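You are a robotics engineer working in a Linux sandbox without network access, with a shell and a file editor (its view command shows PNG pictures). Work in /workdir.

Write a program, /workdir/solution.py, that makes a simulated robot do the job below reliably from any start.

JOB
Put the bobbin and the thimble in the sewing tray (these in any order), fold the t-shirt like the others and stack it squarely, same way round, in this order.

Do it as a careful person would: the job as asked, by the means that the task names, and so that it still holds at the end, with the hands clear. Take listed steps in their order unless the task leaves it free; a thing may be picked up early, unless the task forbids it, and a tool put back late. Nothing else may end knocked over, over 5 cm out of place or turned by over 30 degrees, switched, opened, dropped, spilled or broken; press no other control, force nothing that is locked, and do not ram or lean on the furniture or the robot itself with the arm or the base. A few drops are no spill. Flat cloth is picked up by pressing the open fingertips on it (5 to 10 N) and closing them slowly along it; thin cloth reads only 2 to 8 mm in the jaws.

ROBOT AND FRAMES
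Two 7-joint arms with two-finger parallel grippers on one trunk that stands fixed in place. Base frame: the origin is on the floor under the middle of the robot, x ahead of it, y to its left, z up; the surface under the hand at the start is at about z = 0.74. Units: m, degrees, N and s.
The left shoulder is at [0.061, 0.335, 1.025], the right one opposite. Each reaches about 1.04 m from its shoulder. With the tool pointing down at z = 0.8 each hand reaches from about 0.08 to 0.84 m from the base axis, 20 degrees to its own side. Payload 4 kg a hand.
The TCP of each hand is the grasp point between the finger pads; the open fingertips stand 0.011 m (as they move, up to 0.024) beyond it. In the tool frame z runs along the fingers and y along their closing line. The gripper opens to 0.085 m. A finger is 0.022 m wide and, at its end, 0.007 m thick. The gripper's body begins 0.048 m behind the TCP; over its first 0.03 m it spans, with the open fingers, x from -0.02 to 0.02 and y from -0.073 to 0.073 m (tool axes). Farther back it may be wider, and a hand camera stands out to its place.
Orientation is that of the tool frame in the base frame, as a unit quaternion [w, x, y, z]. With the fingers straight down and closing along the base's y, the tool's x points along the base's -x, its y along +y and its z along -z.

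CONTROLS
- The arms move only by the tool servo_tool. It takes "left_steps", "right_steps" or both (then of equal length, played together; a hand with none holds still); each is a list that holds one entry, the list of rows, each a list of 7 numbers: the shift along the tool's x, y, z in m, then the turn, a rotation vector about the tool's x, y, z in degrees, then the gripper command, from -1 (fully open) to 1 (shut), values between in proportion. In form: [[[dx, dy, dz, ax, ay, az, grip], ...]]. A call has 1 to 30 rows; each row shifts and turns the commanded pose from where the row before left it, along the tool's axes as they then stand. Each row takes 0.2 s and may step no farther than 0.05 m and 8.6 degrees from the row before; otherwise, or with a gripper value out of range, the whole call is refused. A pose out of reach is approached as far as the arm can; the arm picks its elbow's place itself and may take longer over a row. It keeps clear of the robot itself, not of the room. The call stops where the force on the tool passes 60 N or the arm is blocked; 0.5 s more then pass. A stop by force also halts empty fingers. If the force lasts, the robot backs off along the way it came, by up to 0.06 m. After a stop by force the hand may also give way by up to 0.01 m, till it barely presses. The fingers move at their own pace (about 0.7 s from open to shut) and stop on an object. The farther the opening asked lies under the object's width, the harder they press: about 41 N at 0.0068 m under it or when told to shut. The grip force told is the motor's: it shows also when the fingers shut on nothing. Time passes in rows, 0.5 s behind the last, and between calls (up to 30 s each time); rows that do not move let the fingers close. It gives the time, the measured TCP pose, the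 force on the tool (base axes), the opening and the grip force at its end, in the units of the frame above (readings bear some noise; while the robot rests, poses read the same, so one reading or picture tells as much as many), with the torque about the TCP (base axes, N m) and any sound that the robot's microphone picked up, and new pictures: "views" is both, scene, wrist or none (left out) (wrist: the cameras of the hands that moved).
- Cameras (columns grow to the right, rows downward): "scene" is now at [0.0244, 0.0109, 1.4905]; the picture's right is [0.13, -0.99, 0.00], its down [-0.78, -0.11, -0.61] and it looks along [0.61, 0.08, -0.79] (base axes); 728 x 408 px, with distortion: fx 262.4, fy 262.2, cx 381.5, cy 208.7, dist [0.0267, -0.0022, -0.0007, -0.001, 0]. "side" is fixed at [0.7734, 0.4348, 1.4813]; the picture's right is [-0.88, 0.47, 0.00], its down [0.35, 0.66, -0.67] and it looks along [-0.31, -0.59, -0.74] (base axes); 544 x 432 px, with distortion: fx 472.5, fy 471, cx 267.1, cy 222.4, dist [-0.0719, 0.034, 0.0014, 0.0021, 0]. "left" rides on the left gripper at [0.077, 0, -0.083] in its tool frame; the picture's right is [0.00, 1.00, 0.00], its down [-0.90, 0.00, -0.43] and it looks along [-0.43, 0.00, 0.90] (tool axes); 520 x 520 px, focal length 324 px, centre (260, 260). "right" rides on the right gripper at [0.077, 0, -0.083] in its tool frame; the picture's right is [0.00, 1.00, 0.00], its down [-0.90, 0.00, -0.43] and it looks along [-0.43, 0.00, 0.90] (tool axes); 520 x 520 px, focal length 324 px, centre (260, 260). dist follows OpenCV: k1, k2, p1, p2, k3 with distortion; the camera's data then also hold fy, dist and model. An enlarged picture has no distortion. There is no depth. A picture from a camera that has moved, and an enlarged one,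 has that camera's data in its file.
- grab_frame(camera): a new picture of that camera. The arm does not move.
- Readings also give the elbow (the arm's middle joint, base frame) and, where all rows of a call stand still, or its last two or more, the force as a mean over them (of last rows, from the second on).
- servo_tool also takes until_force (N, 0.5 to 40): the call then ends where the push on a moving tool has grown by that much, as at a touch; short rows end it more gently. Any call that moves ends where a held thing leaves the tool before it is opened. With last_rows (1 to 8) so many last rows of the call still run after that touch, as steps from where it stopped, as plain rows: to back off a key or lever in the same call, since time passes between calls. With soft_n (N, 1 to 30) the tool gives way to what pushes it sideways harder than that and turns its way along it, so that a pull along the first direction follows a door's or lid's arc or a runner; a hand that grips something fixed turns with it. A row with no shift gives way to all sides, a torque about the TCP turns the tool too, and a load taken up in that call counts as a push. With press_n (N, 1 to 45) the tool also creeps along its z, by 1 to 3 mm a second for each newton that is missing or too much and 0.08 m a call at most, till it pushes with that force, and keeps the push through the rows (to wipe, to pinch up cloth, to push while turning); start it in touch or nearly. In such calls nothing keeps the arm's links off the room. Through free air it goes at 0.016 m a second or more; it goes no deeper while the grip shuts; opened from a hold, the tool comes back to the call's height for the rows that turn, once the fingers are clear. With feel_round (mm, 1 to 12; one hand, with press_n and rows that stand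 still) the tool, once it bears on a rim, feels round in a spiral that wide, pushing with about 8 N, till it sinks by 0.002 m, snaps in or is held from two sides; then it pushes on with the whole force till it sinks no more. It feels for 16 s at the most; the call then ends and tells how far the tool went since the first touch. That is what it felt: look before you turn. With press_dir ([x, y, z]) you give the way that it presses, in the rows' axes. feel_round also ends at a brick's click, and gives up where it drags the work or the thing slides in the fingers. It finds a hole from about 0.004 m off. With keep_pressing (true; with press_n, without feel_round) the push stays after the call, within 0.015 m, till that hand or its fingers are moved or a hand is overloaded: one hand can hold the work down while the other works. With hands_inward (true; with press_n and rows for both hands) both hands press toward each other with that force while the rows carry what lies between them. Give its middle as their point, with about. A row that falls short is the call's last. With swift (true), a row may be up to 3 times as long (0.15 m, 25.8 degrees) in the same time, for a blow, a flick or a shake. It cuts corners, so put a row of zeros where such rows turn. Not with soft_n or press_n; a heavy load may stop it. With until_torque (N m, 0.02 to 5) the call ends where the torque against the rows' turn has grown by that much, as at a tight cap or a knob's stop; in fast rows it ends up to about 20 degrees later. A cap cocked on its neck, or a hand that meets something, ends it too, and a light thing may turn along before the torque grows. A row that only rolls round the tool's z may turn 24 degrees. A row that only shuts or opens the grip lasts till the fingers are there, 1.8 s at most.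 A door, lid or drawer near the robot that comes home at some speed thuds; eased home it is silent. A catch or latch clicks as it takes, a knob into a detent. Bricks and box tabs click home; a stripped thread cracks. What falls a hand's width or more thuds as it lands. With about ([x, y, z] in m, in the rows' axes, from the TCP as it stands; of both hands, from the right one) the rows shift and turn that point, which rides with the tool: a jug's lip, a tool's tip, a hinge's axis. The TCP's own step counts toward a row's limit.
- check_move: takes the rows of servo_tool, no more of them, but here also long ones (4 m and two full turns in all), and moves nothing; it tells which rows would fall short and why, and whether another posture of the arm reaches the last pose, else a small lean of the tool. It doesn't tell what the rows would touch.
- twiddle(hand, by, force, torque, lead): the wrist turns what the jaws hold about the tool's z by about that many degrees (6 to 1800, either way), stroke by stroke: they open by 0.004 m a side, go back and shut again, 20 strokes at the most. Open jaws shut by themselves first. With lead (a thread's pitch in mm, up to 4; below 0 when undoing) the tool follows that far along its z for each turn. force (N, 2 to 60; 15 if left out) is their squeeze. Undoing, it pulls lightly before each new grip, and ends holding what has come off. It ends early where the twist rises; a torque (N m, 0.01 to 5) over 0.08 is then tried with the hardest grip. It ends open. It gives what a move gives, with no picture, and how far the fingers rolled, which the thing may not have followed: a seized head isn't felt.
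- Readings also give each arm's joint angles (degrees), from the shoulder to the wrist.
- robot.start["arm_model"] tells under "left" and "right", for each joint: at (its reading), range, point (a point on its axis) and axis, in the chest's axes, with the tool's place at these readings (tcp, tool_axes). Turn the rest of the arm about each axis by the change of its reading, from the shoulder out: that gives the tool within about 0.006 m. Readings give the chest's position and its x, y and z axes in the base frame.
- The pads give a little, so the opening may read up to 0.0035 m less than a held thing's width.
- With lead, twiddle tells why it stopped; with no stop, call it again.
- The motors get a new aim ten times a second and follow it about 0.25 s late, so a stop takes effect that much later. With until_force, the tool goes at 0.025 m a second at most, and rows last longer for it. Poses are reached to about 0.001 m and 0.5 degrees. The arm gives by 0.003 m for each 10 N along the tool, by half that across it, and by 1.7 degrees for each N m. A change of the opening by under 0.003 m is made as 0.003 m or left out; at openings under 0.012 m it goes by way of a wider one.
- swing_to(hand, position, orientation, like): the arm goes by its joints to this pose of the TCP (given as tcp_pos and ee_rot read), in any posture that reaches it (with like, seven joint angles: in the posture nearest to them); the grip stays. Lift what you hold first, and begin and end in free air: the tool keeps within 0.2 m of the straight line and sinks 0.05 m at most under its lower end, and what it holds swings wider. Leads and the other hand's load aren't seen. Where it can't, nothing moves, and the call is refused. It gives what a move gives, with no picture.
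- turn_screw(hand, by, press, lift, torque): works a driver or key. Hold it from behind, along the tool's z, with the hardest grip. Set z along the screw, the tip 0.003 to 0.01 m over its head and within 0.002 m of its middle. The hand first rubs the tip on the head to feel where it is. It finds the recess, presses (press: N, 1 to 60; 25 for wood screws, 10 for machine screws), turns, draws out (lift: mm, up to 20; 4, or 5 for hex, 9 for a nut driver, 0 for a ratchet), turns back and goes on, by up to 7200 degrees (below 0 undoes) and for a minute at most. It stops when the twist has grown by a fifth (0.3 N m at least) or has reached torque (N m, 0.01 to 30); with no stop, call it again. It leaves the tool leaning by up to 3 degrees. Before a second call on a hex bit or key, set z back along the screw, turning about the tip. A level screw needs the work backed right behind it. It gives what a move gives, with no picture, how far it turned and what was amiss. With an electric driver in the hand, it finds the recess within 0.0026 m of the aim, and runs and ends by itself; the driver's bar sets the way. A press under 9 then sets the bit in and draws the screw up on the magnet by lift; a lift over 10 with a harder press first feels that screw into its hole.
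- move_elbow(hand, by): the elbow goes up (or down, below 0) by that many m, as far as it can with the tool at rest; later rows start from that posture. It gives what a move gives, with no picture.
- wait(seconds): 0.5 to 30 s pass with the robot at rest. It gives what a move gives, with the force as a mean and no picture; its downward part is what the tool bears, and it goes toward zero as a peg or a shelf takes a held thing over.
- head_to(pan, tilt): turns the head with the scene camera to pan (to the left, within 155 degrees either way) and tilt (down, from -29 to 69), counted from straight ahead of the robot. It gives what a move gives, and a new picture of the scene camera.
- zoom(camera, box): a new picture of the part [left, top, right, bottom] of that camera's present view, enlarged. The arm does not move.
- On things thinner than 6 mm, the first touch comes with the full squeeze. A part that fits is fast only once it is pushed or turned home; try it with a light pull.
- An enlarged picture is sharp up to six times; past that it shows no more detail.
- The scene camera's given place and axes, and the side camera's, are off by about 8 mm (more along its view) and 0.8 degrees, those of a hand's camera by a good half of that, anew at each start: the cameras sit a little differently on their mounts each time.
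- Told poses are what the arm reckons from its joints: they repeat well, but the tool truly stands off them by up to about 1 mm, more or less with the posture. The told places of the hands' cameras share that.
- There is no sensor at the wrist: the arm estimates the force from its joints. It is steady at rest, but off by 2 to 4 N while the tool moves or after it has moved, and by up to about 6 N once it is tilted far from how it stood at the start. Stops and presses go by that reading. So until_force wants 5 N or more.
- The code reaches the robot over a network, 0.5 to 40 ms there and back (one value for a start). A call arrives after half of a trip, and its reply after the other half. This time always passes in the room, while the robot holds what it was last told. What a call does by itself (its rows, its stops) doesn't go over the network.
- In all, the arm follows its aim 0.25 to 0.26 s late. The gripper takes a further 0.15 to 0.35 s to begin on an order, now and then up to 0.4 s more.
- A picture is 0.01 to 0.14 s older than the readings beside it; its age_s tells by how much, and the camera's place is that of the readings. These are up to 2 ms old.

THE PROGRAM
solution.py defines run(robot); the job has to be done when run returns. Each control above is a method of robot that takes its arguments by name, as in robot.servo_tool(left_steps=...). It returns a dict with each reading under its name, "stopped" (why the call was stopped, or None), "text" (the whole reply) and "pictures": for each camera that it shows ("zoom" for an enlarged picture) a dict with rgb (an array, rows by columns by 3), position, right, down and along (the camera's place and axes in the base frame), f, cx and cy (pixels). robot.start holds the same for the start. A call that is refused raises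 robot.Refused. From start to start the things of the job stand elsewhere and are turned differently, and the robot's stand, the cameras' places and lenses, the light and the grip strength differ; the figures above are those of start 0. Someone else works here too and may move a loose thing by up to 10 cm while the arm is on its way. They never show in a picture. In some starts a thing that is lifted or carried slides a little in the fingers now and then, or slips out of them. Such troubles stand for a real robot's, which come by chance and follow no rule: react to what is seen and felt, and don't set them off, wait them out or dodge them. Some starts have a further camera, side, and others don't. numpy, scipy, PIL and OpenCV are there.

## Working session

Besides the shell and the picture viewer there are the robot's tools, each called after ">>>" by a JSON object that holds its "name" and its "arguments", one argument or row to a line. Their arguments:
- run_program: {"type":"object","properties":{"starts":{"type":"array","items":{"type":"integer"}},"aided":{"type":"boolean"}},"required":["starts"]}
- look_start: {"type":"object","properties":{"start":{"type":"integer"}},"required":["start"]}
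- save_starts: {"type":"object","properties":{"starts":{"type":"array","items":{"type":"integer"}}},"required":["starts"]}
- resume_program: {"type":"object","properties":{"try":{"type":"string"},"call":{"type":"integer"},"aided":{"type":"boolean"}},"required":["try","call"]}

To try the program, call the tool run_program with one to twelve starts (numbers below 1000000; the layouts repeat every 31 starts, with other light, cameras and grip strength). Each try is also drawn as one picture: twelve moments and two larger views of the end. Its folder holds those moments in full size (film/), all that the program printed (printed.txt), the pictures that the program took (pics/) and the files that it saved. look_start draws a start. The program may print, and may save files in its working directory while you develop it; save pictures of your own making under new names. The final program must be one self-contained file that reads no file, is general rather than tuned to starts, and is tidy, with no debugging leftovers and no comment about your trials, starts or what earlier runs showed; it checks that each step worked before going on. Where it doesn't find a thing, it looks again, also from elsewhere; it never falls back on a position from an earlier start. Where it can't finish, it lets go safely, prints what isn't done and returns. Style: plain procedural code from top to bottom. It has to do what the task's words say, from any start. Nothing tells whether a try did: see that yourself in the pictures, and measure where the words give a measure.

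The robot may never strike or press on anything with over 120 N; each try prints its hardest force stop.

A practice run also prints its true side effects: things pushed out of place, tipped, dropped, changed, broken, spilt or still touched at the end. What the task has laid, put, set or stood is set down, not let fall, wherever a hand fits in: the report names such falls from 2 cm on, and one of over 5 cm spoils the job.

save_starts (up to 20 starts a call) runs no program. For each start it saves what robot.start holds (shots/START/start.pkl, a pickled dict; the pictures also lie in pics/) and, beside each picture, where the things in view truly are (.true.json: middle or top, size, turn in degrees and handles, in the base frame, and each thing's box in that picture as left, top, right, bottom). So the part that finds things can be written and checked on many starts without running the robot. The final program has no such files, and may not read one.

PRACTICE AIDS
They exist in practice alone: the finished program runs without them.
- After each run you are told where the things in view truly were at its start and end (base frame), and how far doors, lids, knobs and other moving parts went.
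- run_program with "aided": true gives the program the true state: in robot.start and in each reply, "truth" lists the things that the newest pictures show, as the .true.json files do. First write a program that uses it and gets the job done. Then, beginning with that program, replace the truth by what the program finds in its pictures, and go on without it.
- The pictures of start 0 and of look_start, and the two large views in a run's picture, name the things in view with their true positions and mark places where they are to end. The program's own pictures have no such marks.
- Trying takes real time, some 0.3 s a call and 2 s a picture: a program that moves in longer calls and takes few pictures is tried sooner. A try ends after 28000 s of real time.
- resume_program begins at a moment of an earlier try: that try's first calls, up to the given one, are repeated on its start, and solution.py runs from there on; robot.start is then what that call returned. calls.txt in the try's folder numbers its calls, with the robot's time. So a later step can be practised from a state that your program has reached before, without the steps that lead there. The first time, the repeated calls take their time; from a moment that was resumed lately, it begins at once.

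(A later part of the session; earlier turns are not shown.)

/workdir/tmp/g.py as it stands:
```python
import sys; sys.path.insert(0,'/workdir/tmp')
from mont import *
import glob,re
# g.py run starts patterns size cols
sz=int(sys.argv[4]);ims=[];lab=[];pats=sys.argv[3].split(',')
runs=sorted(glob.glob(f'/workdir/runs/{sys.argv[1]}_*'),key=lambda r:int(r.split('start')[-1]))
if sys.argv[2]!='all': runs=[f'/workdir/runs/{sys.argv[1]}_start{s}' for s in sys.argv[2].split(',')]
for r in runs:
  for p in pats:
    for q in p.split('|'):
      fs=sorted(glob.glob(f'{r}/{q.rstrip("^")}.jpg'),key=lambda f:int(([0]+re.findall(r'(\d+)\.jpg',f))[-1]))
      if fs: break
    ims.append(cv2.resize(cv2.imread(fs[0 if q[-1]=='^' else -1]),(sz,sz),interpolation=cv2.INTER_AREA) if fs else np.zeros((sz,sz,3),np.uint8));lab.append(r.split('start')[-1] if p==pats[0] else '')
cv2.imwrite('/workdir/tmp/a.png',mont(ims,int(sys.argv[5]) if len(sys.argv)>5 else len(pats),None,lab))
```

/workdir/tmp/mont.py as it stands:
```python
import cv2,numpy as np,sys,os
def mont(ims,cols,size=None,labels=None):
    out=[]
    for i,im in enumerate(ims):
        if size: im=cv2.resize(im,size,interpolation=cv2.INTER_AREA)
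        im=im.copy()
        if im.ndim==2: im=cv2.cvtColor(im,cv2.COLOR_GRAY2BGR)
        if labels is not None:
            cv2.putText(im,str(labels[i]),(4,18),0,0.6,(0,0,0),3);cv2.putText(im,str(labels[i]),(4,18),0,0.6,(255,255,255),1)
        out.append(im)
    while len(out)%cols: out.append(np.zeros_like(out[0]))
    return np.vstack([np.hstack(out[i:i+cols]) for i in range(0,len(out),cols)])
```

View /workdir/tmp/a.png

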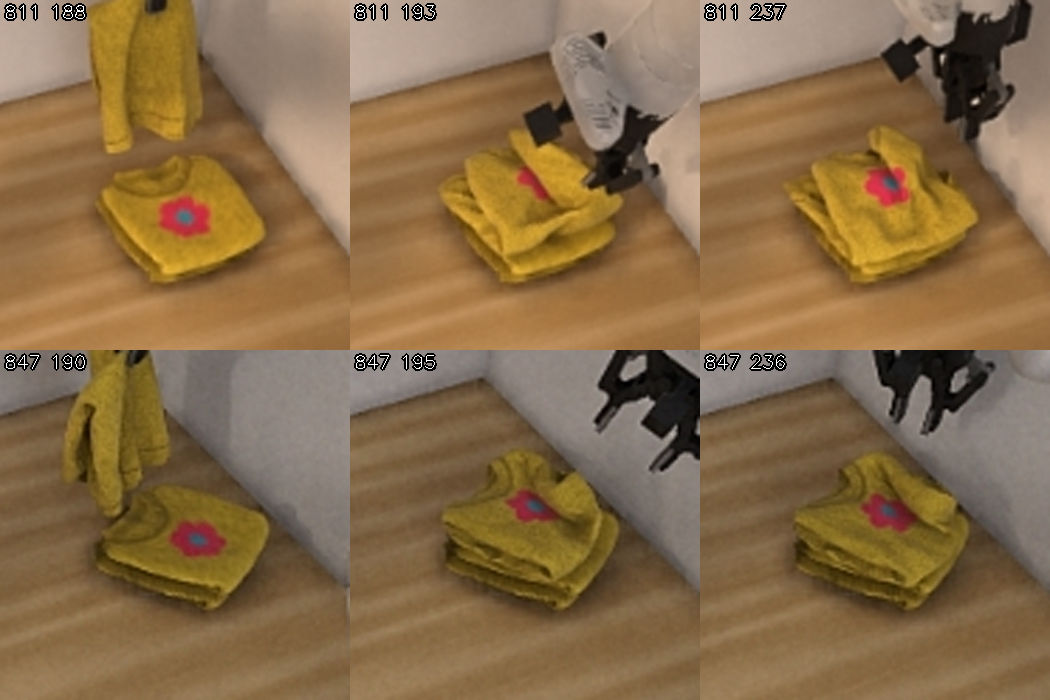

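```bash
cd /workdir; for r in runs/079_* runs/073_* runs/072_*; do [ -f $r/log.txt ] && echo "$r $(grep -A1 'route stack' $r/log.txt | tail -1 | cut -d' ' -f6-) $(grep END $r/log.txt | head -1| grep -o '0\.8[0-9]*')"; done | sed 's#runs/##'; python3 tmp/g.py 073 all 'end' 250 6
```

```text
079_start806 right (-155,-18,40) (-155,-23,50) (-155,-23,50) (-155,-11,25) (-155,0,0) (-141,1,1) (-113,1,4) (-84,19,2) (-84,16,1) (-84,5,0) (-84,29,2) (-84,25,1) (-84,25,1) (-84,33,3) 0.816
079_start807 right (-154,-19,40) (-154,-24,50) (-154,-24,50) (-154,-12,25) (-154,0,-0) (-137,0,-0) (-101,0,0) (-66,0,0) (-66,4,2) (-66,13,5) (-66,20,8) (-66,12,5) (-66,12,6) (-70,27,9) 0.811
079_start810 right (-179,-1,44) (-179,-1,55) (-179,-1,55) (-179,1,28) (-179,5,2) (-165,4,2) (-138,-1,-0) (-111,-1,0) (-111,4,-2) (-111,13,-6) (-111,23,-10) (-111,17,-9) (-111,17,-9) (-111,28,-16) 0.813
079_start811 right (-154,-19,40) (-154,-24,50) (-154,-24,50) (-154,-12,25) (-154,-0,0) (-141,-0,-0) (-113,-0,-0) (-86,-0,-0) (-86,4,0) (-86,14,0) (-86,23,1) (-86,17,-0) (-86,16,-0) (-87,27,2) 0.824
079_start813 right (-160,-15,42) (-160,-19,52) (-160,-19,52) (-159,-4,27) (-161,4,-2) (-143,3,-0) (-108,2,1) (-74,0,0) (-74,4,1) (-74,14,4) (-74,23,7) (-74,16,4) (-74,16,4) (-75,31,10) 0.818
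079_start815 right (-154,-19,39) (-154,-24,49) (-154,-24,49) (-154,-12,25) (-154,-0,0) (-140,-0,-0) (-114,0,-0) (-87,1,0) (-87,5,0) (-87,14,0) (-87,24,0) (-87,17,-0) (-87,17,0) (-86,29,4) 0.813
079_start816 right (-209,21,38) (-209,26,48) (-209,26,48) (-209,11,27) (-208,0,1) (-177,4,1) (-116,-0,11) (-56,8,4) (-56,5,3) (-56,12,8) (-56,20,11) (-56,19,8) (-56,18,7) (-62,24,7) 0.81
079_start837 right (-163,-18,46) (-164,-16,52) (-164,-15,53) (-164,-7,26) (-164,0,0) (-148,0,1) (-116,-1,4) (-83,19,2) (-83,17,2) (-83,5,0) (-83,29,3) (-83,25,2) (-83,25,2) (-83,33,4) 0.81
079_start838 right (-162,-15,43) (-162,-17,52) (-162,-17,52) (-162,-8,26) (-162,0,-0) (-143,0,-0) (-104,0,-0) (-66,0,0) (-66,4,2) (-66,13,5) (-66,20,8) (-66,12,5) (-66,12,5) (-70,27,9) 0.808
079_start841 right (-178,-2,44) (-178,-2,55) (-178,-2,55) (-178,-1,28) (-178,3,1) (-165,3,1) (-138,-2,-3) (-112,-1,0) (-112,4,-2) (-112,13,-6) (-112,23,-10) (-112,17,-9) (-112,17,-10) (-112,29,-18) 0.807
079_start842 right (-158,-16,41) (-158,-20,51) (-158,-20,51) (-158,-11,26) (-158,-1,0) (-144,-1,-0) (-115,-0,-0) (-86,-0,-0) (-86,4,0) (-86,14,0) (-86,23,1) (-86,16,-0) (-86,16,-0) (-89,27,1) 0.813
079_start847 right (-226,33,54) (-223,36,40) (-223,36,40) (-224,17,24) (-222,1,3) (-189,-0,1) (-122,-3,-2) (-56,9,5) (-56,6,3) (-56,8,5) (-56,15,9) (-56,15,9) (-56,14,6) (-57,19,6) 0.831
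073_start745 right (-182,-4,49) (-182,1,54) (-181,1,55) (-182,-5,27) (-182,12,8) (-160,6,6) (-112,-4,-0) (-66,-0,-0) (-66,4,2) (-66,13,5) (-66,19,8) (-66,12,5) (-66,12,5) (-66,26,9) 
073_start747 right (-161,-14,41) (-161,-18,52) (-161,-18,52) (-161,-10,26) (-161,-0,0) (-147,-0,0) (-120,-1,0) (-93,-0,-0) (-93,5,-0) (-93,14,-1) (-93,18,-2) (-93,10,-2) (-93,10,-2) (-93,25,-4) 
073_start748 right (-179,-1,44) (-179,-1,55) (-179,-1,55) (-179,0,28) (-179,4,2) (-165,4,1) (-139,-2,-5) (-112,-2,-0) (-112,4,-2) (-112,13,-6) (-112,24,-10) (-112,17,-9) (-112,17,-10) (-111,29,-17) 
073_start750 right (-178,-3,48) (-179,-2,54) (-179,-1,55) (-178,1,28) (-179,1,-1) (-158,1,1) (-117,1,7) (-75,28,6) (-75,25,6) (-75,13,3) (-75,29,7) (-75,32,9) (-75,31,9) (-75,39,9) 
073_start751 right (-132,-33,30) (-132,-41,37) (-132,-41,37) (-132,-20,18) (-132,0,-0) (-121,1,0) (-97,1,1) (-74,0,0) (-74,4,1) (-74,14,4) (-74,24,9) (-74,16,5) (-74,16,5) (-81,32,11) 
073_start753 right (-152,-21,39) (-152,-26,49) (-152,-26,49) (-152,-13,24) (-152,-0,-0) (-139,-0,-0) (-113,-0,-0) (-87,0,0) (-87,4,0) (-87,14,0) (-87,24,0) (-87,18,-0) (-87,17,0) (-88,28,3) 
073_start754 right (-211,22,38) (-211,28,47) (-211,28,47) (-211,13,25) (-210,-0,1) (-179,1,0) (-117,-2,0) (-56,8,4) (-56,5,3) (-56,12,8) (-56,20,11) (-56,19,8) (-56,18,7) (-62,24,7) 
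073_start762 right (-189,7,43) (-189,8,54) (-189,8,54) (-189,6,30) (-189,11,10) (-174,4,9) (-137,-8,-2) (-100,-0,0) (-100,4,-1) (-100,14,-3) (-100,20,-5) (-100,13,-4) (-100,13,-4) (-101,26,-5) 
073_start764 right (-171,-7,43) (-171,-9,54) (-171,-9,54) (-171,-4,27) (-171,-0,-0) (-151,-0,-0) (-113,0,-0) (-75,0,0) (-75,3,1) (-75,9,2) (-75,18,4) (-75,9,2) (-75,10,3) (-75,20,5) 
073_start766 right (-187,5,44) (-188,7,55) (-188,7,55) (-187,8,26) (-188,1,-0) (-162,-1,0) (-111,-3,-2) (-61,-0,-0) (-61,4,2) (-61,13,7) (-61,24,12) (-61,20,9) (-61,20,8) (-65,25,9) 
073_start772 right (-177,-2,44) (-177,-2,55) (-177,-2,55) (-178,-2,28) (-177,-1,0) (-164,-1,0) (-137,-0,-0) (-110,0,-0) (-110,4,-2) (-110,13,-5) (-110,21,-9) (-110,16,-8) (-110,15,-8) (-109,25,-13) 
073_start774 right (-192,9,43) (-192,11,54) (-192,11,54) (-190,3,22) (-190,19,20) (-171,19,14) (-126,14,7) (-78,13,2) (-78,10,2) (-78,15,3) (-78,28,5) (-78,23,6) (-78,22,5) (-78,31,6) 
072_start722  
```

View /workdir/tmp/a.png

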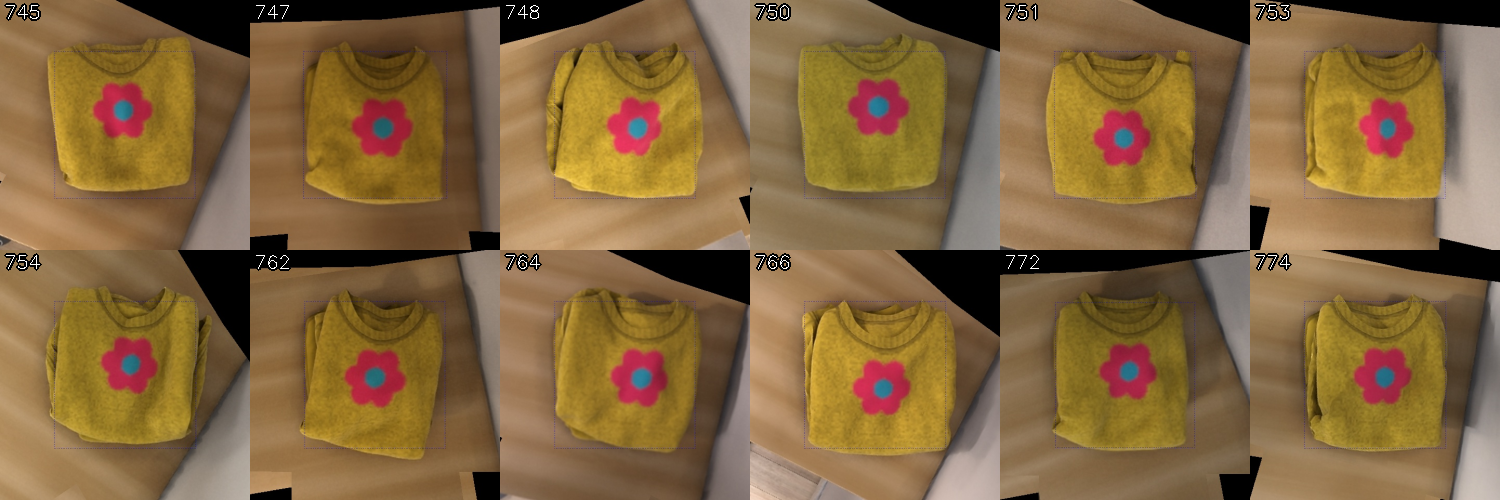

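```bash
cd /workdir; cat bx.sh; cat build.sh; ls dev; cat dev/x*.py 2>/dev/null | head -80; sed -n '186,200p' runs/079_start811/calls.txt | cut -c1-150; sed -n '190,200p' runs/079_start847/calls.txt | cut -c1-150
```

```text
#!/bin/sh
cd /workdir
./build.sh; cat dev/exp.py dev/xrun.py >> solution.py; echo "XT=$1" >> solution.py
#!/bin/sh
cd /workdir
cat src/a_base.py src/b_sight.py src/c_scene.py src/d_parts.py src/e_shirt.py src/e_zfold.py src/f_run.py dev/hooks.py dev/var.py > solution.py
e1.py
e2.py
e3.py
e3a.py
e4.py
e5.py
exp.py
hooks.py
k1.py
lib0.py
lib1.py
lib2.py
var.py
x0.py
xrun.py
xrun_old.py
xrun_stack.py

# ======== experiment helpers
import time,os,pickle,sys,traceback
LOG=open('log.txt','w') if not os.environ.get('DRY') else sys.stdout
np.set_printoptions(precision=3,suppress=True,linewidth=200)
def log(*a): print(*a,file=LOG,flush=True)
VAR={258.6:0,305.5:1,298.8:2,258.7:3,296.9:4,303.3:5,278.3:6,256.9:7,318.1:8,301.4:9,298.1:10,248.9:11}
U=heading
def thing(n,r=None):
    for t in (r or state['now']).get('truth',[]):
        if t['name']==n: return t
def own(tag=''):
    t=thing('baby t-shirt')
    if t: log(tag,'t=%.0f own'%state['now']['time'],t['own_corners'],'neck',t['neck'],'top',t['top_z'],'open',t['lies_open'])
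def show(h,tag=''):
    r=state['now'];log(tag,h,'t=%.1f'%r['time'],here(h),'F',r[h+'_wrist_force'],'open',r[h+'_opening'],'gf',r[h+'_grip_force'],'J',r[h+'_joint angles'])
def move(robot,step=0.044,grip=None,**kw):
    goals={h:kw.pop(h) for h in HANDS if h in kw}
    ways=spread(goals,step)
    for h,w in (grip or {}).items(): state['grip'][h]=grip_for(w)
    m,q=safety({h:w[None] for h,w in ways.items()},{h:joints_of(h) for h in HANDS})
    if m.min()<0:
        mm=m.reshape(len(next(iter(ways.values()))),-1).min(0)
        log('UNSAFE line',traceback.extract_stack()[-2].name,traceback.extract_stack()[-2].line[:50],list(ways),[(int(i),round(float(mm[i]),1)) for i in np.nonzero(mm<0)[0]])
    r=play(robot,ways,**kw)
    if r['stopped']: log('STOP',r['stopped'])
    for h in ways:
        e=abs(joints_of(h)-q[h][0,-1]).max()
        if e>12: log('JOINTS differ',h,joints_of(h),q[h][0,-1].round())
    return r
def solve(h,s):
    az=bearing(s[:2]-shoulder(h));k=1 if h=='right' else 1
    q=np.array([az*(-1 if h=='left' else 1)*JS[h],20,0,90,0,70,0.]);return q
def home(robot,h,s):
    # posture with the elbow straight up
    q0=np.array([bearing(s[:2]-shoulder(h))*(1 if h=='right' else -1),20,0,90,0,70,(s[3]-middle_yaw(h,s))*(1 if h=='right' else -1)])
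    p,R=poses_of(s);q=follow(h,q0,np.repeat(p[None,None],6,1),np.repeat(R[None,None],6,1))[0,-1]
    x,y,z,w=Rotation.from_matrix(R).as_quat()
    note(robot.swing_to(hand=h,position=p.tolist(),orientation=[w,x,y,z],like=q.tolist()));log('home',h,q.round(),joints_of(h))
def xbegin(robot):
    begin(robot);state['t0']=time.time()
    for h in HANDS: state['grip'][h]=1.0 if opening(h)<0.012 else grip_for(opening(h))
    ho=thing('upright holder',robot.start);hx,hy=ho['centre'][:2] if ho else (0.462,0.24)
    state['walls']=[(np.array([0,1.]),hy-0.79),(np.array([-1.,0]),-(hx+0.44))]
def proj(c,P):
    d=np.atleast_2d(P)-c['position'];z=d@c['along'];x=d@c['right']/z;y=d@c['down']/z
    if 'dist' in c:
        k1,k2,p1,p2,k3=c['dist'];r2=x*x+y*y;k=1+k1*r2+k2*r2*r2+k3*r2**3
        x,y=x*k+2*p1*x*y+p2*(r2+2*x*x),y*k+p1*(r2+2*y*y)+2*p2*x*y
    return np.c_[c['cx']+c['f']*x,c['cy']+c.get('fy',c['f'])*y]
def zoom_at(robot,cam,c,P,size):
    u=proj(c,P)[0];h=size/2*c['f']/((np.array(P)-c['position'])@c['along'])
    H,W=c['rgb'].shape[:2]
    u=np.clip(u,[h,h],[W-h,H-h])
    return robot.zoom(camera=cam,box=[int(u[0]-h),int(u[1]-h),int(u[0]+h),int(u[1]+h)])['pictures']['zoom']
def ortho(ci,c,r,res=0.001,z=0.748):
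    xs=np.arange(c[0]+r,c[0]-r,-res);ys=np.arange(c[1]+r,c[1]-r,-res)
    X,Y=np.meshgrid(xs,ys,indexing='ij')
    u=proj(ci,np.c_[X.ravel(),Y.ravel(),np.full(X.size,z)]).astype(np.float32)
    im=cv2.remap(ci['rgb'][...,::-1].copy(),u[:,0].reshape(X.shape),u[:,1].reshape(X.shape),cv2.INTER_LINEAR)
    for k in range(10,im.shape[0],50):
        for j in range(10,im.shape[0],50): cv2.circle(im,(k,j),1,(255,0,0),-1)
    return im
def side(robot,tag,c,size=0.42,z=0.76):
    if os.environ.get('DRY'): return
    if 'side' not in state: state['side']=robot.start['pictures'].get('side') or robot.grab_frame(camera='side')['pictures']['side']
    cv2.imwrite(tag+'_side.png',zoom_at(robot,'side',state['side'],[c[0],c[1],z],size)['rgb'][...,::-1])
def snap(robot,c,tag,h=0.30,r=0.26):
    move(robot,right=spot([0.35,-0.38],0.3,-85),left=spot([c[0]-0.05,c[1]+0.02],h,10),grip={'left':0.085},views='wrist')
    if os.environ.get('DRY'): return
    cv2.imwrite(tag+'.png',ortho(state['now']['pictures']['left'],c,r));side(robot,tag,c);own(tag)
def small_parts(robot,h='left'):
    st=robot.start;tr=np.array(thing('sewing tray',st)['centre'])
    for n,off,z in(('bobbin',0.028,0.012),('thimble',-0.028,0.006)):
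        c=np.array(thing(n,st)['centre']);t=tr[:2]+[off,0]
        for _ in range(2):
            move(robot,grip={h:0.05},views='wrist',**{h:spot(c,0.2,10)});c2=np.array((thing(n) or {'centre':c})['centre'])
            if norm(c2-c)<0.005: break
            c=c2
        move(robot,grip={h:0.05},**{h:[spot(c,0.1,10),spot(c,z,10)]})
186 513.2 s swing_to
187 514.5 s servo_tool
188 515.5 s swing_to
189 518.1 s swing_to
190 518.8 s servo_tool
191 521.3 s swing_to
192 522.1 s swing_to
193 522.8 s servo_tool
194 523.8 s swing_to
195 526.4 s swing_to
196 527.1 s servo_tool
197 528.5 s swing_to
198 532.5 s swing_to
199 534.1 s servo_tool
200 537.6 s servo_tool
190 485.6 s swing_to
191 486.3 s servo_tool
192 489.4 s swing_to
193 490.2 s swing_to
194 490.9 s servo_tool
195 491.8 s swing_to
196 494.4 s swing_to
197 495.2 s servo_tool
198 499.1 s swing_to
199 499.9 s swing_to
200 507.9 s swing_to
```

```bash
cd /workdir; sed -n 1,480p src/a_base.py
```

```text
import itertools

import numpy as np
import cv2
from scipy import ndimage
from scipy.optimize import least_squares
from scipy.spatial import cKDTree
from scipy.spatial.transform import Rotation

HANDS = ("left", "right")
TABLE_Z = 0.74
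TIP = 0.024                  # shut fingertips beyond the TCP
WRIST = 0.31                 # wrist joint behind the TCP
ARM_REACH = 0.729            # from the shoulder to the wrist joint
TRUNK = 0.05                 # radius that the arms keep out of
UNSAFE = 1000.0              # the cost of a way that is not safe
STRAIGHT_DOWN = np.diag([-1.0, 1.0, -1.0])

state = {}


class GiveUp(Exception):
    """A step failed and there is no way left to put it right."""


# ---------------------------------------------------------------- geometry

def heading(degrees):
    a = np.radians(degrees)
    return np.stack([np.cos(a), np.sin(a)], -1)


def bearing(v):
    v = np.asarray(v)
    return np.degrees(np.arctan2(v[..., 1], v[..., 0]))


def wrap(degrees, period=360.0):
    return (degrees + period / 2) % period - period / 2


def norm(v):
    return np.linalg.norm(v, axis=-1)


def at_height(xy, height):
    """The point that far above the table."""
    xy = np.asarray(xy, float)
    return np.concatenate([xy[..., :2], np.broadcast_to(TABLE_Z + np.asarray(height, float), xy.shape[:-1])[..., None]], -1)


def turn(vector):
    """Rotation matrices from rotation vectors (radians)."""
    vector = np.asarray(vector, float)
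    return Rotation.from_rotvec(vector.reshape(-1, 3)).as_matrix().reshape(vector.shape[:-1] + (3, 3))


def turn_of(matrix):
    return Rotation.from_matrix(matrix.reshape(-1, 3, 3)).as_rotvec().reshape(matrix.shape[:-2] + (3,))


def tool_axes(yaw, lean=(0.0, 0.0)):
    """Fingers down, turned by yaw, then tipped by the level vector lean (degrees) toward where it points."""
    yaw, lean = np.radians(yaw), np.radians(lean)
    tilt = np.stack([lean[..., 1], -lean[..., 0], 0 * lean[..., 0]], -1)
    return turn(tilt) @ turn(np.multiply.outer(yaw, [0.0, 0.0, 1.0])) @ STRAIGHT_DOWN


def grip_for(opening):
    return float(np.clip(1 - 2 * opening / 0.085, -1, 1))


def tip_beyond_tcp(opening):
    return float(np.sqrt(0.05713 ** 2 - (opening / 2 - 0.0049) ** 2)) - 0.0325


# ---------------------------------------------------------------- arm model

def chain(hand, joints):
    """Joint points, joint axes, TCP and tool axes for an array of joint readings."""
    model = state["model"][hand]
    angles = np.radians(joints - model["at"])
    rot = np.broadcast_to(np.eye(3), angles.shape[:-1] + (3, 3))
    shift = np.zeros(angles.shape[:-1] + (3,)) + state["chest"]
    points, axes = [], []
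    for i in range(7):
        point, axis = model["point"][i], model["axis"][i]
        points.append(rot @ point + shift)
        axes.append(rot @ axis)
        k = np.cross(np.eye(3), axis)
        a = angles[..., i, None, None]
        rot = rot @ (np.eye(3) + np.sin(a) * k + (1 - np.cos(a)) * (k @ k))
        shift = points[-1] - rot @ point
    return np.stack(points, -2), np.stack(axes, -2), rot @ model["tcp"] + shift, rot @ model["tool_axes"].T


def follow(hand, joints, places, axes):
    """The joints along ways of poses (way, step, ...), moving as little as they can, as the arm does."""
    q = np.broadcast_to(joints, (len(places), 7)).astype(float)
    track = []
    for step in range(places.shape[1]):
        for _ in range(2):
            points, directions, tcp, rot = chain(hand, q)
            jacobian = np.concatenate([np.cross(directions, tcp[:, None] - points), directions], -1)
            off = axes[:, step] @ rot.transpose(0, 2, 1)
            twist = np.stack([off[:, 2, 1] - off[:, 1, 2], off[:, 0, 2] - off[:, 2, 0], off[:, 1, 0] - off[:, 0, 1]], -1)
            error = np.concatenate([places[:, step] - tcp, twist / 2], -1)
            weights = np.linalg.solve(jacobian.transpose(0, 2, 1) @ jacobian + 1e-4 * np.eye(6), error[..., None])
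            q = q + np.clip(np.degrees(jacobian @ weights)[..., 0], -25, 25)
        track.append(q)
    return np.stack(track, 1)


# A "spot" is a hand's pose as six numbers: the shut fingertips' x, y, z, then yaw and lean as in tool_axes.

def spot(xy, height, yaw, lean=(0.0, 0.0)):
    return np.array([xy[0], xy[1], TABLE_Z + height, yaw, lean[0], lean[1]], float)


def poses_of(spots):
    axes = tool_axes(spots[..., 3], spots[..., 4:6])
    return spots[..., :3] - TIP * axes[..., 2], axes


def between(a, b, steps):
    """Even steps from a (left out) to b; a and b may be arrays of spots."""
    share = np.arange(1, steps + 1)[:, None] / steps
    return a[..., None, :] + (b - a)[..., None, :] * share


# Balls round the gripper, its camera and the wrist: x, y, z in the tool frame and radius.
HAND_BALLS = np.array([[0, 0, 0.008, 0.016], [0, 0.022, -0.04, 0.026], [0, -0.022, -0.04, 0.026],
                       [0, 0.028, -0.082, 0.032], [0, -0.028, -0.082, 0.032], [0.08, 0, -0.095, 0.026],
                       [-0.05, 0, -0.11, 0.027], [0.058, 0, -0.17, 0.032],
                       [0, 0, -0.13, 0.047], [0, 0, -0.19, 0.048], [0, 0, -0.25, 0.048], [0, 0, -0.31, 0.056]])
ARM_RADII = np.array([0.05, 0.05, 0.052, 0.072, 0.06, 0.055, 0.052])
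RADII = np.concatenate([HAND_BALLS[:, 3], ARM_RADII])
BERTHS = RADII + 0.009 * (np.arange(len(RADII)) > 10)       # the robot keeps its arms farther apart than its hands


def balls(hand, joints):
    """The middles of the balls that wrap the arm; their sizes are RADII."""
    points, _, tcp, rot = chain(hand, joints)
    shoulder, elbow, wrist = points[..., 1, :], points[..., 3, :], points[..., 5, :]
    arm = [wrist + (elbow - wrist) * k for k in (0.25, 0.5, 0.75, 1.0)]
    arm += [elbow + (shoulder - elbow) * k for k in (0.2, 0.4, 0.6)]
    return np.concatenate([tcp[..., None, :] + HAND_BALLS[:, :3] @ np.swapaxes(rot, -1, -2), np.stack(arm, -2)], -2)


def margins(hand, joints, spots):
    """The room kept along ways of spots (way, step, 6) by the reach, each joint and the arm's bulk, in cm or in
    steps of 4 degrees, below 0 where the way is not safe. Also gives the joints along the ways."""
    places, axes = poses_of(spots)
    stretch = places - WRIST * axes[..., 2] - state["chest"] - state["model"][hand]["point"][1]
    length = norm(stretch)[..., None]
    track = follow(hand, joints, places - stretch * np.maximum(1 - ARM_REACH / length, 0), axes)
    low, high = state["model"][hand]["range"].T
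    spare = np.minimum(track - low - [10, 10, 10, 0, 10, 8, 12], high - track - [10, 10, 10, 3, 10, 8, 12]) / 4
    spare[..., 5] = np.minimum(spare[..., 5], (track[..., 5] - 14) / 4)
    return np.concatenate([(ARM_REACH - length) * 100, spare, room_gap(balls(hand, track)) * 100], -1), track


def room_gap(middles):
    """The least gaps between an arm's balls and the trunk, the table top, the walls and the tall things on the table."""
    gaps = [(norm(middles[..., :2]) - RADII - TRUNK).min(-1), (middles[..., 1:, 2] - TABLE_Z - RADII[1:]).min(-1) * 4]
    for normal, offset in state["walls"]:
        gaps.append((middles[..., :2] @ normal - offset - RADII - state["doubt"]).min(-1))
    if "clutter" in state:
        corner, cell, distances = state["clutter"]
        cells = np.moveaxis((middles[..., 1:, :] - corner) / cell, -1, 0)
        gaps.append((ndimage.map_coordinates(distances, cells, order=1, mode="nearest") - RADII[1:]).min(-1) * 2)
    return np.stack(gaps, -1)


def arms_gap(left_joints, right_joints):
    """The gap between each ball of either arm and the other arm."""
    a, b = balls("left", left_joints), balls("right", right_joints)
    squares = (a * a).sum(-1)[..., :, None] + (b * b).sum(-1)[..., None, :] - 2 * a @ np.swapaxes(b, -1, -2)
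    gaps = np.sqrt(np.maximum(squares, 0)) - BERTHS[:, None] - BERTHS
    return np.concatenate([gaps.min(-1), gaps.min(-2)], -1)


def safety(ways, joints):
    """All margins (way, step, figure) of ways {hand: (way, step, 6)} played together from these joints; a hand with
    joints but no way holds still. Also gives the joints along the ways."""
    figures, tracks = [], {hand: q[None, None] for hand, q in joints.items()}
    for hand in ways:
        margin, tracks[hand] = margins(hand, joints[hand], ways[hand])
        figures.append(margin)
    if len(tracks) == 2:
        figures.append(arms_gap(tracks["left"], tracks["right"]) * 100)
    return np.concatenate(figures, -1), tracks


def legs_of(corners, step, angle):
    """Into how many steps each leg between the corners (hand, corner, 6) has to be cut."""
    legs = np.diff(corners, axis=1)
    roll, tip = abs(legs[..., 3]), norm(legs[..., 4:6])
    turning = np.hypot(roll, tip) + 0.25 * np.minimum(roll, tip)
    return np.maximum(np.ceil(np.maximum(norm(legs[..., :3]) / step, turning / angle).max(0) - 1e-6), 1).astype(int)


def cut(corners, counts):
    return np.concatenate([between(corners[..., i, :], corners[..., i + 1, :], n) for i, n in enumerate(counts)], -2)


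# A "key" is a spot and three more numbers that tell how readily it gives, in degrees: in yaw, in lean across the
# closing line and in lean along it.
FREE, LOOSE, STEADY, FIRM, PINCH = (60, 40, 40), (30, 35, 35), (12, 35, 35), (12, 20, 15), (10, 22, 2.5)


def key(xy, height, yaw, give, lean=(0.0, 0.0)):
    return np.r_[spot(xy, height, yaw, lean), give]


def bend(keys, others):
    """Bends the keys {hand: (key, 9)} as little as it takes to make the way through them safe, with the other hands
    at the given joints; a way that stays just short of safe is bent once more, harder. Gives the cost, the bent spots
    and the joints at the first of them."""
    hands = list(keys)
    given = np.array([keys[hand] for hand in hands])
    slack, shape = given[..., 6:], given[..., 6:].shape
    openers = [easy_pose(hand, keys[hand][0]) for hand in hands]
    joints = {**others, **{hand: opener[1] for hand, opener in zip(hands, openers)}}
    corners = np.concatenate([[opener[0][None] for opener in openers], given[..., :6]], 1)

    def weigh(changes, counts, stiffness):
        turned = changes.reshape((-1,) + shape) * slack
        bent = np.repeat(corners[None], len(turned), 0)
        bent[:, :, 1:, 3] += turned[..., 0]
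        yaw = bent[:, :, 1:, 3]
        bent[:, :, 1:, 4:6] += turned[..., 1:2] * heading(yaw) + turned[..., 2:3] * heading(yaw + 90)
        bent[:, :, 0, 3] = bent[:, :, 1, 3]
        ways = cut(bent, counts)
        figures, tracks = safety({hand: ways[:, i] for i, hand in enumerate(hands)}, joints)
        figures = figures[:, 3:].reshape(len(figures), -1)
        misses = [changes, 0.02 * np.diff(turned, axis=2).reshape(len(turned), -1), stiffness * np.minimum(figures - 1.0, 0)]
        return np.concatenate(misses, 1), figures.min(1), bent, tracks

    def steps_for(bent):
        return np.r_[4, legs_of(bent[:, 1:], 0.07, 22.0)]

    size = int(np.prod(shape))
    changes, counts = np.zeros(size), steps_for(corners)
    shares = np.array([0, 0.03, 0.1, 0.25, 0.5, 0.75, 1.0])[:, None]
    for stiffness in T("stiff", (1.5, 4.0)):
        for _ in range(20):
            probes = weigh(changes + np.vstack([np.zeros(size), 0.02 * np.eye(size)]), counts, stiffness)[0]
            slopes = (probes[1:] - probes[0]) / 0.02
            step = np.linalg.solve(slopes @ slopes.T + 0.5 * np.eye(size), -slopes @ probes[0])
            step *= min(1.0, 35 / max(abs(step * slack.ravel()).max(), 1e-9))
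            misses, _, bent, _ = weigh(changes + shares * step, counts, stiffness)
            costs = (misses ** 2).sum(1)
            changes = changes + shares[costs.argmin()] * step
            if costs.min() >= 0.98 * costs[0]:
                break
        counts = np.maximum(counts, steps_for(bent[costs.argmin()]))
        misses, least, bent, tracks = weigh(changes[None], counts, 1.5)
        if not -T("hope", 4) < least[0] < 0:
            break
    cost = (misses ** 2).sum() + (UNSAFE if least[0] < 0 else 0)
    return cost, dict(zip(hands, bent[0, :, 1:])), {hand: tracks[hand][0, 3] for hand in hands}


def plan(options):
    """The cheapest safe way among the options {hand: [(cost, keys)]}, each also tried with the hand turned half
    round; a hand with none rests. Gives the cost, the spots, the first joints and which option each hand took."""
    others = {hand: state["rest"][hand][1] for hand in HANDS if hand not in options}
    alone = []
    for hand, choices in options.items():
        found = []
        for number, (cost, keys) in enumerate(choices):
            keys = np.array(keys)
            rolls = keys[:, 3] - middle_yaw(hand, keys)
            half_turns = sorted(range(-720, 721, 180), key=lambda more: abs(rolls + more).max())
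            for more in half_turns[:1 + (abs(rolls + half_turns[1]).max() < 175)]:
                turned = keys + more * np.eye(9)[3]
                result = bend({hand: turned}, others)
                found.append((cost + result[0], cost, turned, number, result))
        alone.append(sorted(found, key=lambda choice: choice[0]))
    best = None
    for rank, choices in enumerate(sorted(itertools.product(*alone), key=lambda choices: sum(choice[0] for choice in choices))):
        if best and (best[0] < sum(choice[0] for choice in choices) + 1.0 or rank >= (6 if best[0] < UNSAFE else 12)):
            break
        cost, spots, joints = choices[0][4] if others else bend({h: c[2] for h, c in zip(options, choices)}, others)
        cost += sum(choice[1] for choice in choices)
        if not best or cost < best[0]:
            best = cost, spots, joints, {hand: choice[3] for hand, choice in zip(options, choices)}
    return best


# ---------------------------------------------------------------- motion

def note(reply):
    state["now"] = reply
    trace_note(reply)  #D
    return reply


def joints_of(hand):
    return np.array(state["now"][hand + "_joint angles"], float)


def opening(hand):
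    return state["now"][hand + "_opening"]


def pose(hand):
    w, x, y, z = state["now"][hand + "_ee_rot"]
    return np.array(state["now"][hand + "_tcp_pos"], float), Rotation.from_quat([x, y, z, w]).as_matrix()


def shoulder(hand):
    return state["chest"][:2] + state["model"][hand]["point"][0][:2]


def middle_yaw(hand, xy):
    """The yaw at which the wrist's roll is in the middle of its range."""
    return bearing(np.asarray(xy)[..., :2] - shoulder(hand)) + (180 if hand == "left" else -180)


def here(hand):
    place, axes = pose(hand)
    along = axes[:, 2]
    lean = np.degrees(np.arccos(np.clip(-along[2], -1, 1))) * along[:2] / max(norm(along[:2]), 1e-9)
    yaw = bearing(-(tool_axes(0.0, lean) @ STRAIGHT_DOWN).T @ axes[:, 0])
    tip = place + TIP * along
    guess = middle_yaw(hand, tip) + joints_of(hand)[6] * (-1 if hand == "left" else 1)
    return np.array([*tip, guess + wrap(yaw - guess), *lean])


def easy_pose(hand, where):
    """A spot well within reach on the way to this one, and about the joints for it with the elbow up."""
    side = 1 if hand == "right" else -1
    az = bearing(where[:2] - shoulder(hand))
    joints = np.array([side * az, 20, 0, 90, 0, 70, side * (where[3] - middle_yaw(hand, where))])
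    return spot(shoulder(hand) + 0.48 * heading(az), 0.2, where[3]), joints


def elbow_up(hand, where):
    """The joints that hold the hand at this spot with the elbow up."""
    first, joints = easy_pose(hand, where)
    return margins(hand, joints, between(first, where, 6)[None])[1][0, -1]


def play(robot, ways, **options):
    """Runs the ways {hand: (places, axes)}, with each hand's grip as last set. Gives why they ended early, or None."""
    count, done = len(next(iter(ways.values()))[0]), 0
    for _ in range(count // 30 + 4):
        steps = {}
        for hand, (places, turns) in ways.items():
            place, axes = pose(hand)
            places, turns = np.vstack([place, places[done:done + 30]]), np.concatenate([axes[None], turns[done:done + 30]])
            shift = np.einsum("nji,nj->ni", turns[:-1], np.diff(places, axis=0))
            twist = np.degrees(turn_of(turns[:-1].transpose(0, 2, 1) @ turns[1:]))
            share = np.minimum(0.0495 / np.maximum(norm(shift), 1e-9), 1), np.minimum(8.5 / np.maximum(norm(twist), 1e-9), 1)
            rows = np.c_[shift * share[0][:, None], twist * share[1][:, None], np.full(len(shift), state["grip"][hand])]
            steps[hand + "_steps"] = [rows.tolist()]
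        given = {name: value for name, value in options.items() if name != "views" or done + 30 >= count}
        stopped = note(robot.servo_tool(**steps, **given))["stopped"]
        if stopped and not ("left the tool" in stopped and min(state["grip"][hand] for hand in ways) < 0.9):
            return stopped
        done += 30 if not stopped else int(np.argmin(sum(norm(way[0][done:done + 30] - pose(hand)[0]) for hand, way in ways.items())))
        if done >= count:
            return None
    return stopped


def hold_still(robot, openings, rows=1, **options):
    """Rows that only set the fingers of these hands; an opening of 0 shuts them."""
    for hand, width in openings.items():
        state["grip"][hand] = grip_for(width)
    steps = {hand + "_steps": [[[0, 0, 0, 0, 0, 0, state["grip"][hand]]] * rows] for hand in openings}
    return note(robot.servo_tool(**steps, **options))


def glide(robot, goals, step=0.044, **options):
    """Straight legs through the goals {hand: spots}. Gives why the arms stopped short, or None."""
    corners = np.array([np.vstack([here(hand), goal]) for hand, goal in goals.items()])
    ways = cut(corners, legs_of(corners, step, 8.0))
    return play(robot, {hand: poses_of(way) for hand, way in zip(goals, ways)}, **options)


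def touch_down(robot, hand, where, step, force):
    """Lowers the hand toward the spot till it touches. The force reading jumps at times, so a touch well above
    the spot must be felt again."""
    for _ in range(4):
        before = here(hand)[2]
        glide(robot, {hand: [where]}, step, until_force=force)
        if here(hand)[2] < where[2] + 0.008 or before - here(hand)[2] < 0.002:
            return


def stretch_of(spots, first, last=None):
    return {hand: way[first:last] for hand, way in spots.items()}


def raised(where, by):
    return where + by * np.eye(len(where))[2]


def drawn_back(where, by):
    """The spot that far back along the fingers."""
    return where - by * np.r_[tool_axes(where[3], where[4:6])[:, 2], np.zeros(len(where) - 3)]


def swing(robot, hand, joints, where=None, splits=2):
    """One swing by the joints; where the robot finds no way, in halves and at last by rows."""
    place, axes = chain(hand, joints)[2:] if where is None else poses_of(where)
    x, y, z, w = Rotation.from_matrix(axes).as_quat()
    try:
        return not note(robot.swing_to(hand=hand, position=place.tolist(), orientation=[w, x, y, z], like=joints.tolist()))["stopped"]
    except robot.Refused as e:
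        trace("refused", hand, joints_of(hand), joints, str(e))  #D
        if splits:
            return swing(robot, hand, (joints + joints_of(hand)) / 2, None, splits - 1) and swing(robot, hand, joints, where, splits - 1)
        way = between(joints_of(hand), joints, int(abs(joints - joints_of(hand)).sum() / 3) + 1)
        return not play(robot, {hand: chain(hand, way)[2:]}) and norm(pose(hand)[0] - place) < 0.02


def swings_between(hand, joints, end):
    """The joints to swing through from these joints {hand: joints} to end, with the arm lifted at either end where
    that keeps it clearer. Gives their cost, the room that they keep and the joints."""
    start, lift, options = joints[hand], np.eye(7)[1], []
    lack = min(room_gap(balls(hand, start[None]))[:, 1:].min(), 0)
    for first, last in ((0, 0), (0, 14), (14, 0), (14, 14), (0, 26), (26, 0), (26, 26)):
        stops = [start - first * lift] * (first > 0) + [end - last * lift] * (last > 0) + [end]
        way = {**joints, hand: cut(np.array([start] + stops), [16] * len(stops))[1:-2]}
        gaps = room_gap(balls(hand, way[hand]))
        room = min(gaps[:, 1:].min() - lack, 0.012)
        apart = min(arms_gap(way["left"], way["right"]).min(), gaps[:, 0].min(), 0.012)
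        options.append((0.003 * len(stops) + 3 * (0.012 - room) + 0.012 - apart, room, stops))
        if min(room, apart) > (0.0 if lack else 0.01):
            break
    return min(options, key=lambda option: option[0])


def travel(robot, goals):
    """Swings empty hands to the goals {hand: (spot, joints)} and a hand with none to its rest, by way of the rests
    where the way is not clear. A swing keeps clear of the robot by itself, but not of the room."""
    goals, failed = {**state["rest"], **goals}, None
    for attempt in range(3):
        plans = []
        for resting in ([], ["left"], ["right"], ["left", "right"], ["right", "left"])[3 * min(attempt, 1):]:
            for order in [order for order in (HANDS, HANDS[::-1]) if order != failed]:
                joints, swings, total, least = {hand: joints_of(hand) for hand in HANDS}, [], 0.0, 1.0
                for hand, (where, end) in [(h, state["rest"][h]) for h in resting] + [(h, goals[h]) for h in order]:
                    if abs(end - joints[hand]).max() > 1.5:
                        cost, room, stops = swings_between(hand, joints, end)
                        swings += [(hand, stop, None) for stop in stops[:-1]] + [(hand, end, where)]
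                        joints[hand], total, least = end, total + cost, min(least, room)
                plans.append((total, least, swings, order))
            if min(plan[0] for plan in plans) < 0.013:
                break
        total, least, swings, failed = min(plans, key=lambda plan: plan[0])
        if total > 0.03: trace("tight travel", total, least, [(h, e.round()) for h, e, w in swings])  #D
        if least > -0.03 and all(swing(robot, *one) for one in swings):
            return
        for hand in HANDS:
            glide(robot, {hand: [drawn_back(here(hand), 0.04)]})
    raise GiveUp("the arms found no clear way")


def set_out(robot, route):
    """Brings the hands to the first spots of a planned route and gives its spots."""
    cost, spots, joints, _ = route
    if cost >= UNSAFE:
        raise GiveUp("the work is out of the arms' safe reach")
    travel(robot, {hand: (spots[hand][0], joints[hand]) for hand in spots})
    return spots


def begin(robot):
    start = note(robot.start)
    state["chest"] = np.array(start["chest position"], float)
    state["model"] = {hand: {key: np.array(value, float) for key, value in start["arm_model"][hand].items()} for hand in HANDS}
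    for model in state["model"].values():
        model["axis"] /= norm(model["axis"])[:, None]
    state["grip"] = {hand: -1.0 for hand in HANDS}
    state["walls"], state["doubt"], state["mount"], state["casts"] = [], 0.03, {}, {}
```

```bash
cd /workdir; cat dev/xrun_stack.py; echo ------; cat dev/xrun.py; echo -----; grep -n "4[78][0-9]\.[0-9] s" runs/079_start811/calls.txt | head -20;  grep -n "44[0-9]\.[0-9] s" runs/079_start847/calls.txt; head -3 runs/079_start847/calls.txt; cat tmp/var_empty.py
```

```text
def run(robot):
    try:
        L=resumed(robot)
        import re
        m=re.findall(r'bundle \(\[(.*?)\] (\S+)\) (\S+)',L)[-1]
        lie,length=(np.array(m[0].split(),float),float(m[1])),float(m[2])
        lie,length,outline=see_folded(robot,lie,length)
        route,_=plan_stacking(lie,length,None);trace_route('stack',route)
        (hand, way), = set_out(robot, route).items()
        scoop(robot,hand,way)
        def sn():
            c=here(hand)[:3].copy();c[2]=max(c[2]-0.06,0.79);snap2(robot,c)
        f=T('film',0);last=T('last',12)
        if f==2:
            sn()
            for w in cut(way[2:8],[2,3,1,1,1]): carry(robot,{hand:[w]},0.03);sn()
            return
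        carry(robot,{hand:way[3:8]},0.03);hold_still(robot,{hand:0},3)
        if f:
            carry(robot,{hand:way[8:10]},0.02);sn()
            for k in range(10,last): carry(robot,{hand:way[k:k+1]},0.02);sn()
            hold_still(robot,{hand:T('open',0.03)});sn()
            for k in range(last,len(way)): glide(robot,{hand:way[k:k+1]},0.02);sn() if k<len(way)-1 else 0
        else:
            carry(robot,{hand:way[8:last]},0.02)
            let_go(robot, [hand], {hand: way[last:]}, T('open',0.03))
        snap2(robot,at_height(state['pile'][0],0.05))
        trace_end(robot,'pre')
        if not T('pats_too',0): return
        smooth(robot);trace_end(robot);check_stack(robot)
    except Exception: trace(traceback.format_exc()); print("EXC")
------

carry0,let_go0=carry,let_go
def filmsnap(robot,hands):
    c=np.mean([here(h)[:3] for h in hands],0);c[2]=max(c[2]-0.04,0.77)
    if len(hands)==2 and 'film_at' in state: c=(c+state['film_at'])/2
    snap2(robot,c,T('half',0.14))
def carry(robot,goals,step=0.03):
    if not T('film',0): return carry0(robot,goals,step)
    for k in range(len(next(iter(goals.values())))):
        ok=carry0(robot,stretch_of(goals,k,k+1),step);filmsnap(robot,goals) if T('film',0)==1 else corners_now('k')
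    return ok
def let_go(robot,hands,onward=None,width=0.02):
    if T('film',0)!=1 or not onward: return let_go0(robot,hands,onward,width)
    hold_still(robot,{hand:width for hand in hands});filmsnap(robot,hands)
    glide(robot,stretch_of(onward,0,1),0.025);filmsnap(robot,hands)
    let_go0(robot,hands,stretch_of(onward,1),width)


def run(robot):
    try:
        L=resumed(robot)
        import re
        num=lambda s:[float(x) for x in re.findall(r'-?\d+\.?\d*(?:e-?\d+)?',s)]
        last=lambda tag:num([l for l in L.splitlines() if re.match(r'\d+ (%s) '%tag,l)][T('which',-1)].split(' ',2)[2])
        a,b=T('from','side'),T('to','side');S=['lay','side','hem','stack'];todo=S[S.index(a):S.index(b)+1]
        if a=='lay':
            state['heap']=np.array(last('heap')[:0] or state['middle']);state['heap']=find_heap(look(robot,state['middle'],0.45,None));lie,outline=spread_shirt(robot)
        if a=='side':
            x=last('side-1');lie=(np.array(x[:2]),x[2]);outline,views=see_shirt(robot,placed(SHIRT_MIDDLE+(0.05,0),*lie),lie[1],0.4,0.004)
        if a=='hem':
            x=last('side1|strip');lie,length,outline=see_folded(robot,(np.array(x[:2]),x[2]),0.335)
        if a=='stack':
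            x=last('bundle');lie,length,outline=see_folded(robot,(np.array(x[:2]),x[2]),x[3])
        if a=='hem': state['film_at']=at_height(placed((0,0.17),*lie),0.03)
        if 'side' in todo: lie,outline=fold_sides(robot,lie,outline)
        if 'hem' in todo: lie,length,outline=fold_hem(robot,lie,outline)
        if 'stack' in todo:
            stack(robot,lie,length,outline)
            if T('pre',0): trace_end(robot,'pre')
            if T('nopat',0): return
            smooth(robot);trace_end(robot);check_stack(robot)
    except Exception: trace(traceback.format_exc()); print("EXC")
-----
156:156 470.8 s servo_tool
157:157 472.0 s servo_tool
158:158 472.0 s grab_frame
159:159 475.3 s servo_tool
160:160 476.6 s servo_tool
161:161 478.5 s servo_tool
162:162 479.9 s servo_tool
163:163 479.9 s grab_frame
164:164 480.8 s swing_to
165:165 486.5 s swing_to
166:166 488.2 s servo_tool
167:167 489.6 s servo_tool
161:161 441.0 s servo_tool
162:162 443.1 s servo_tool
163:163 444.4 s servo_tool
164:164 444.4 s grab_frame
165:165 445.6 s swing_to
1 10.8 s swing_to
2 18.1 s swing_to
3 18.9 s servo_tool
VAR={}
def variant(v,known):
    return {}
```

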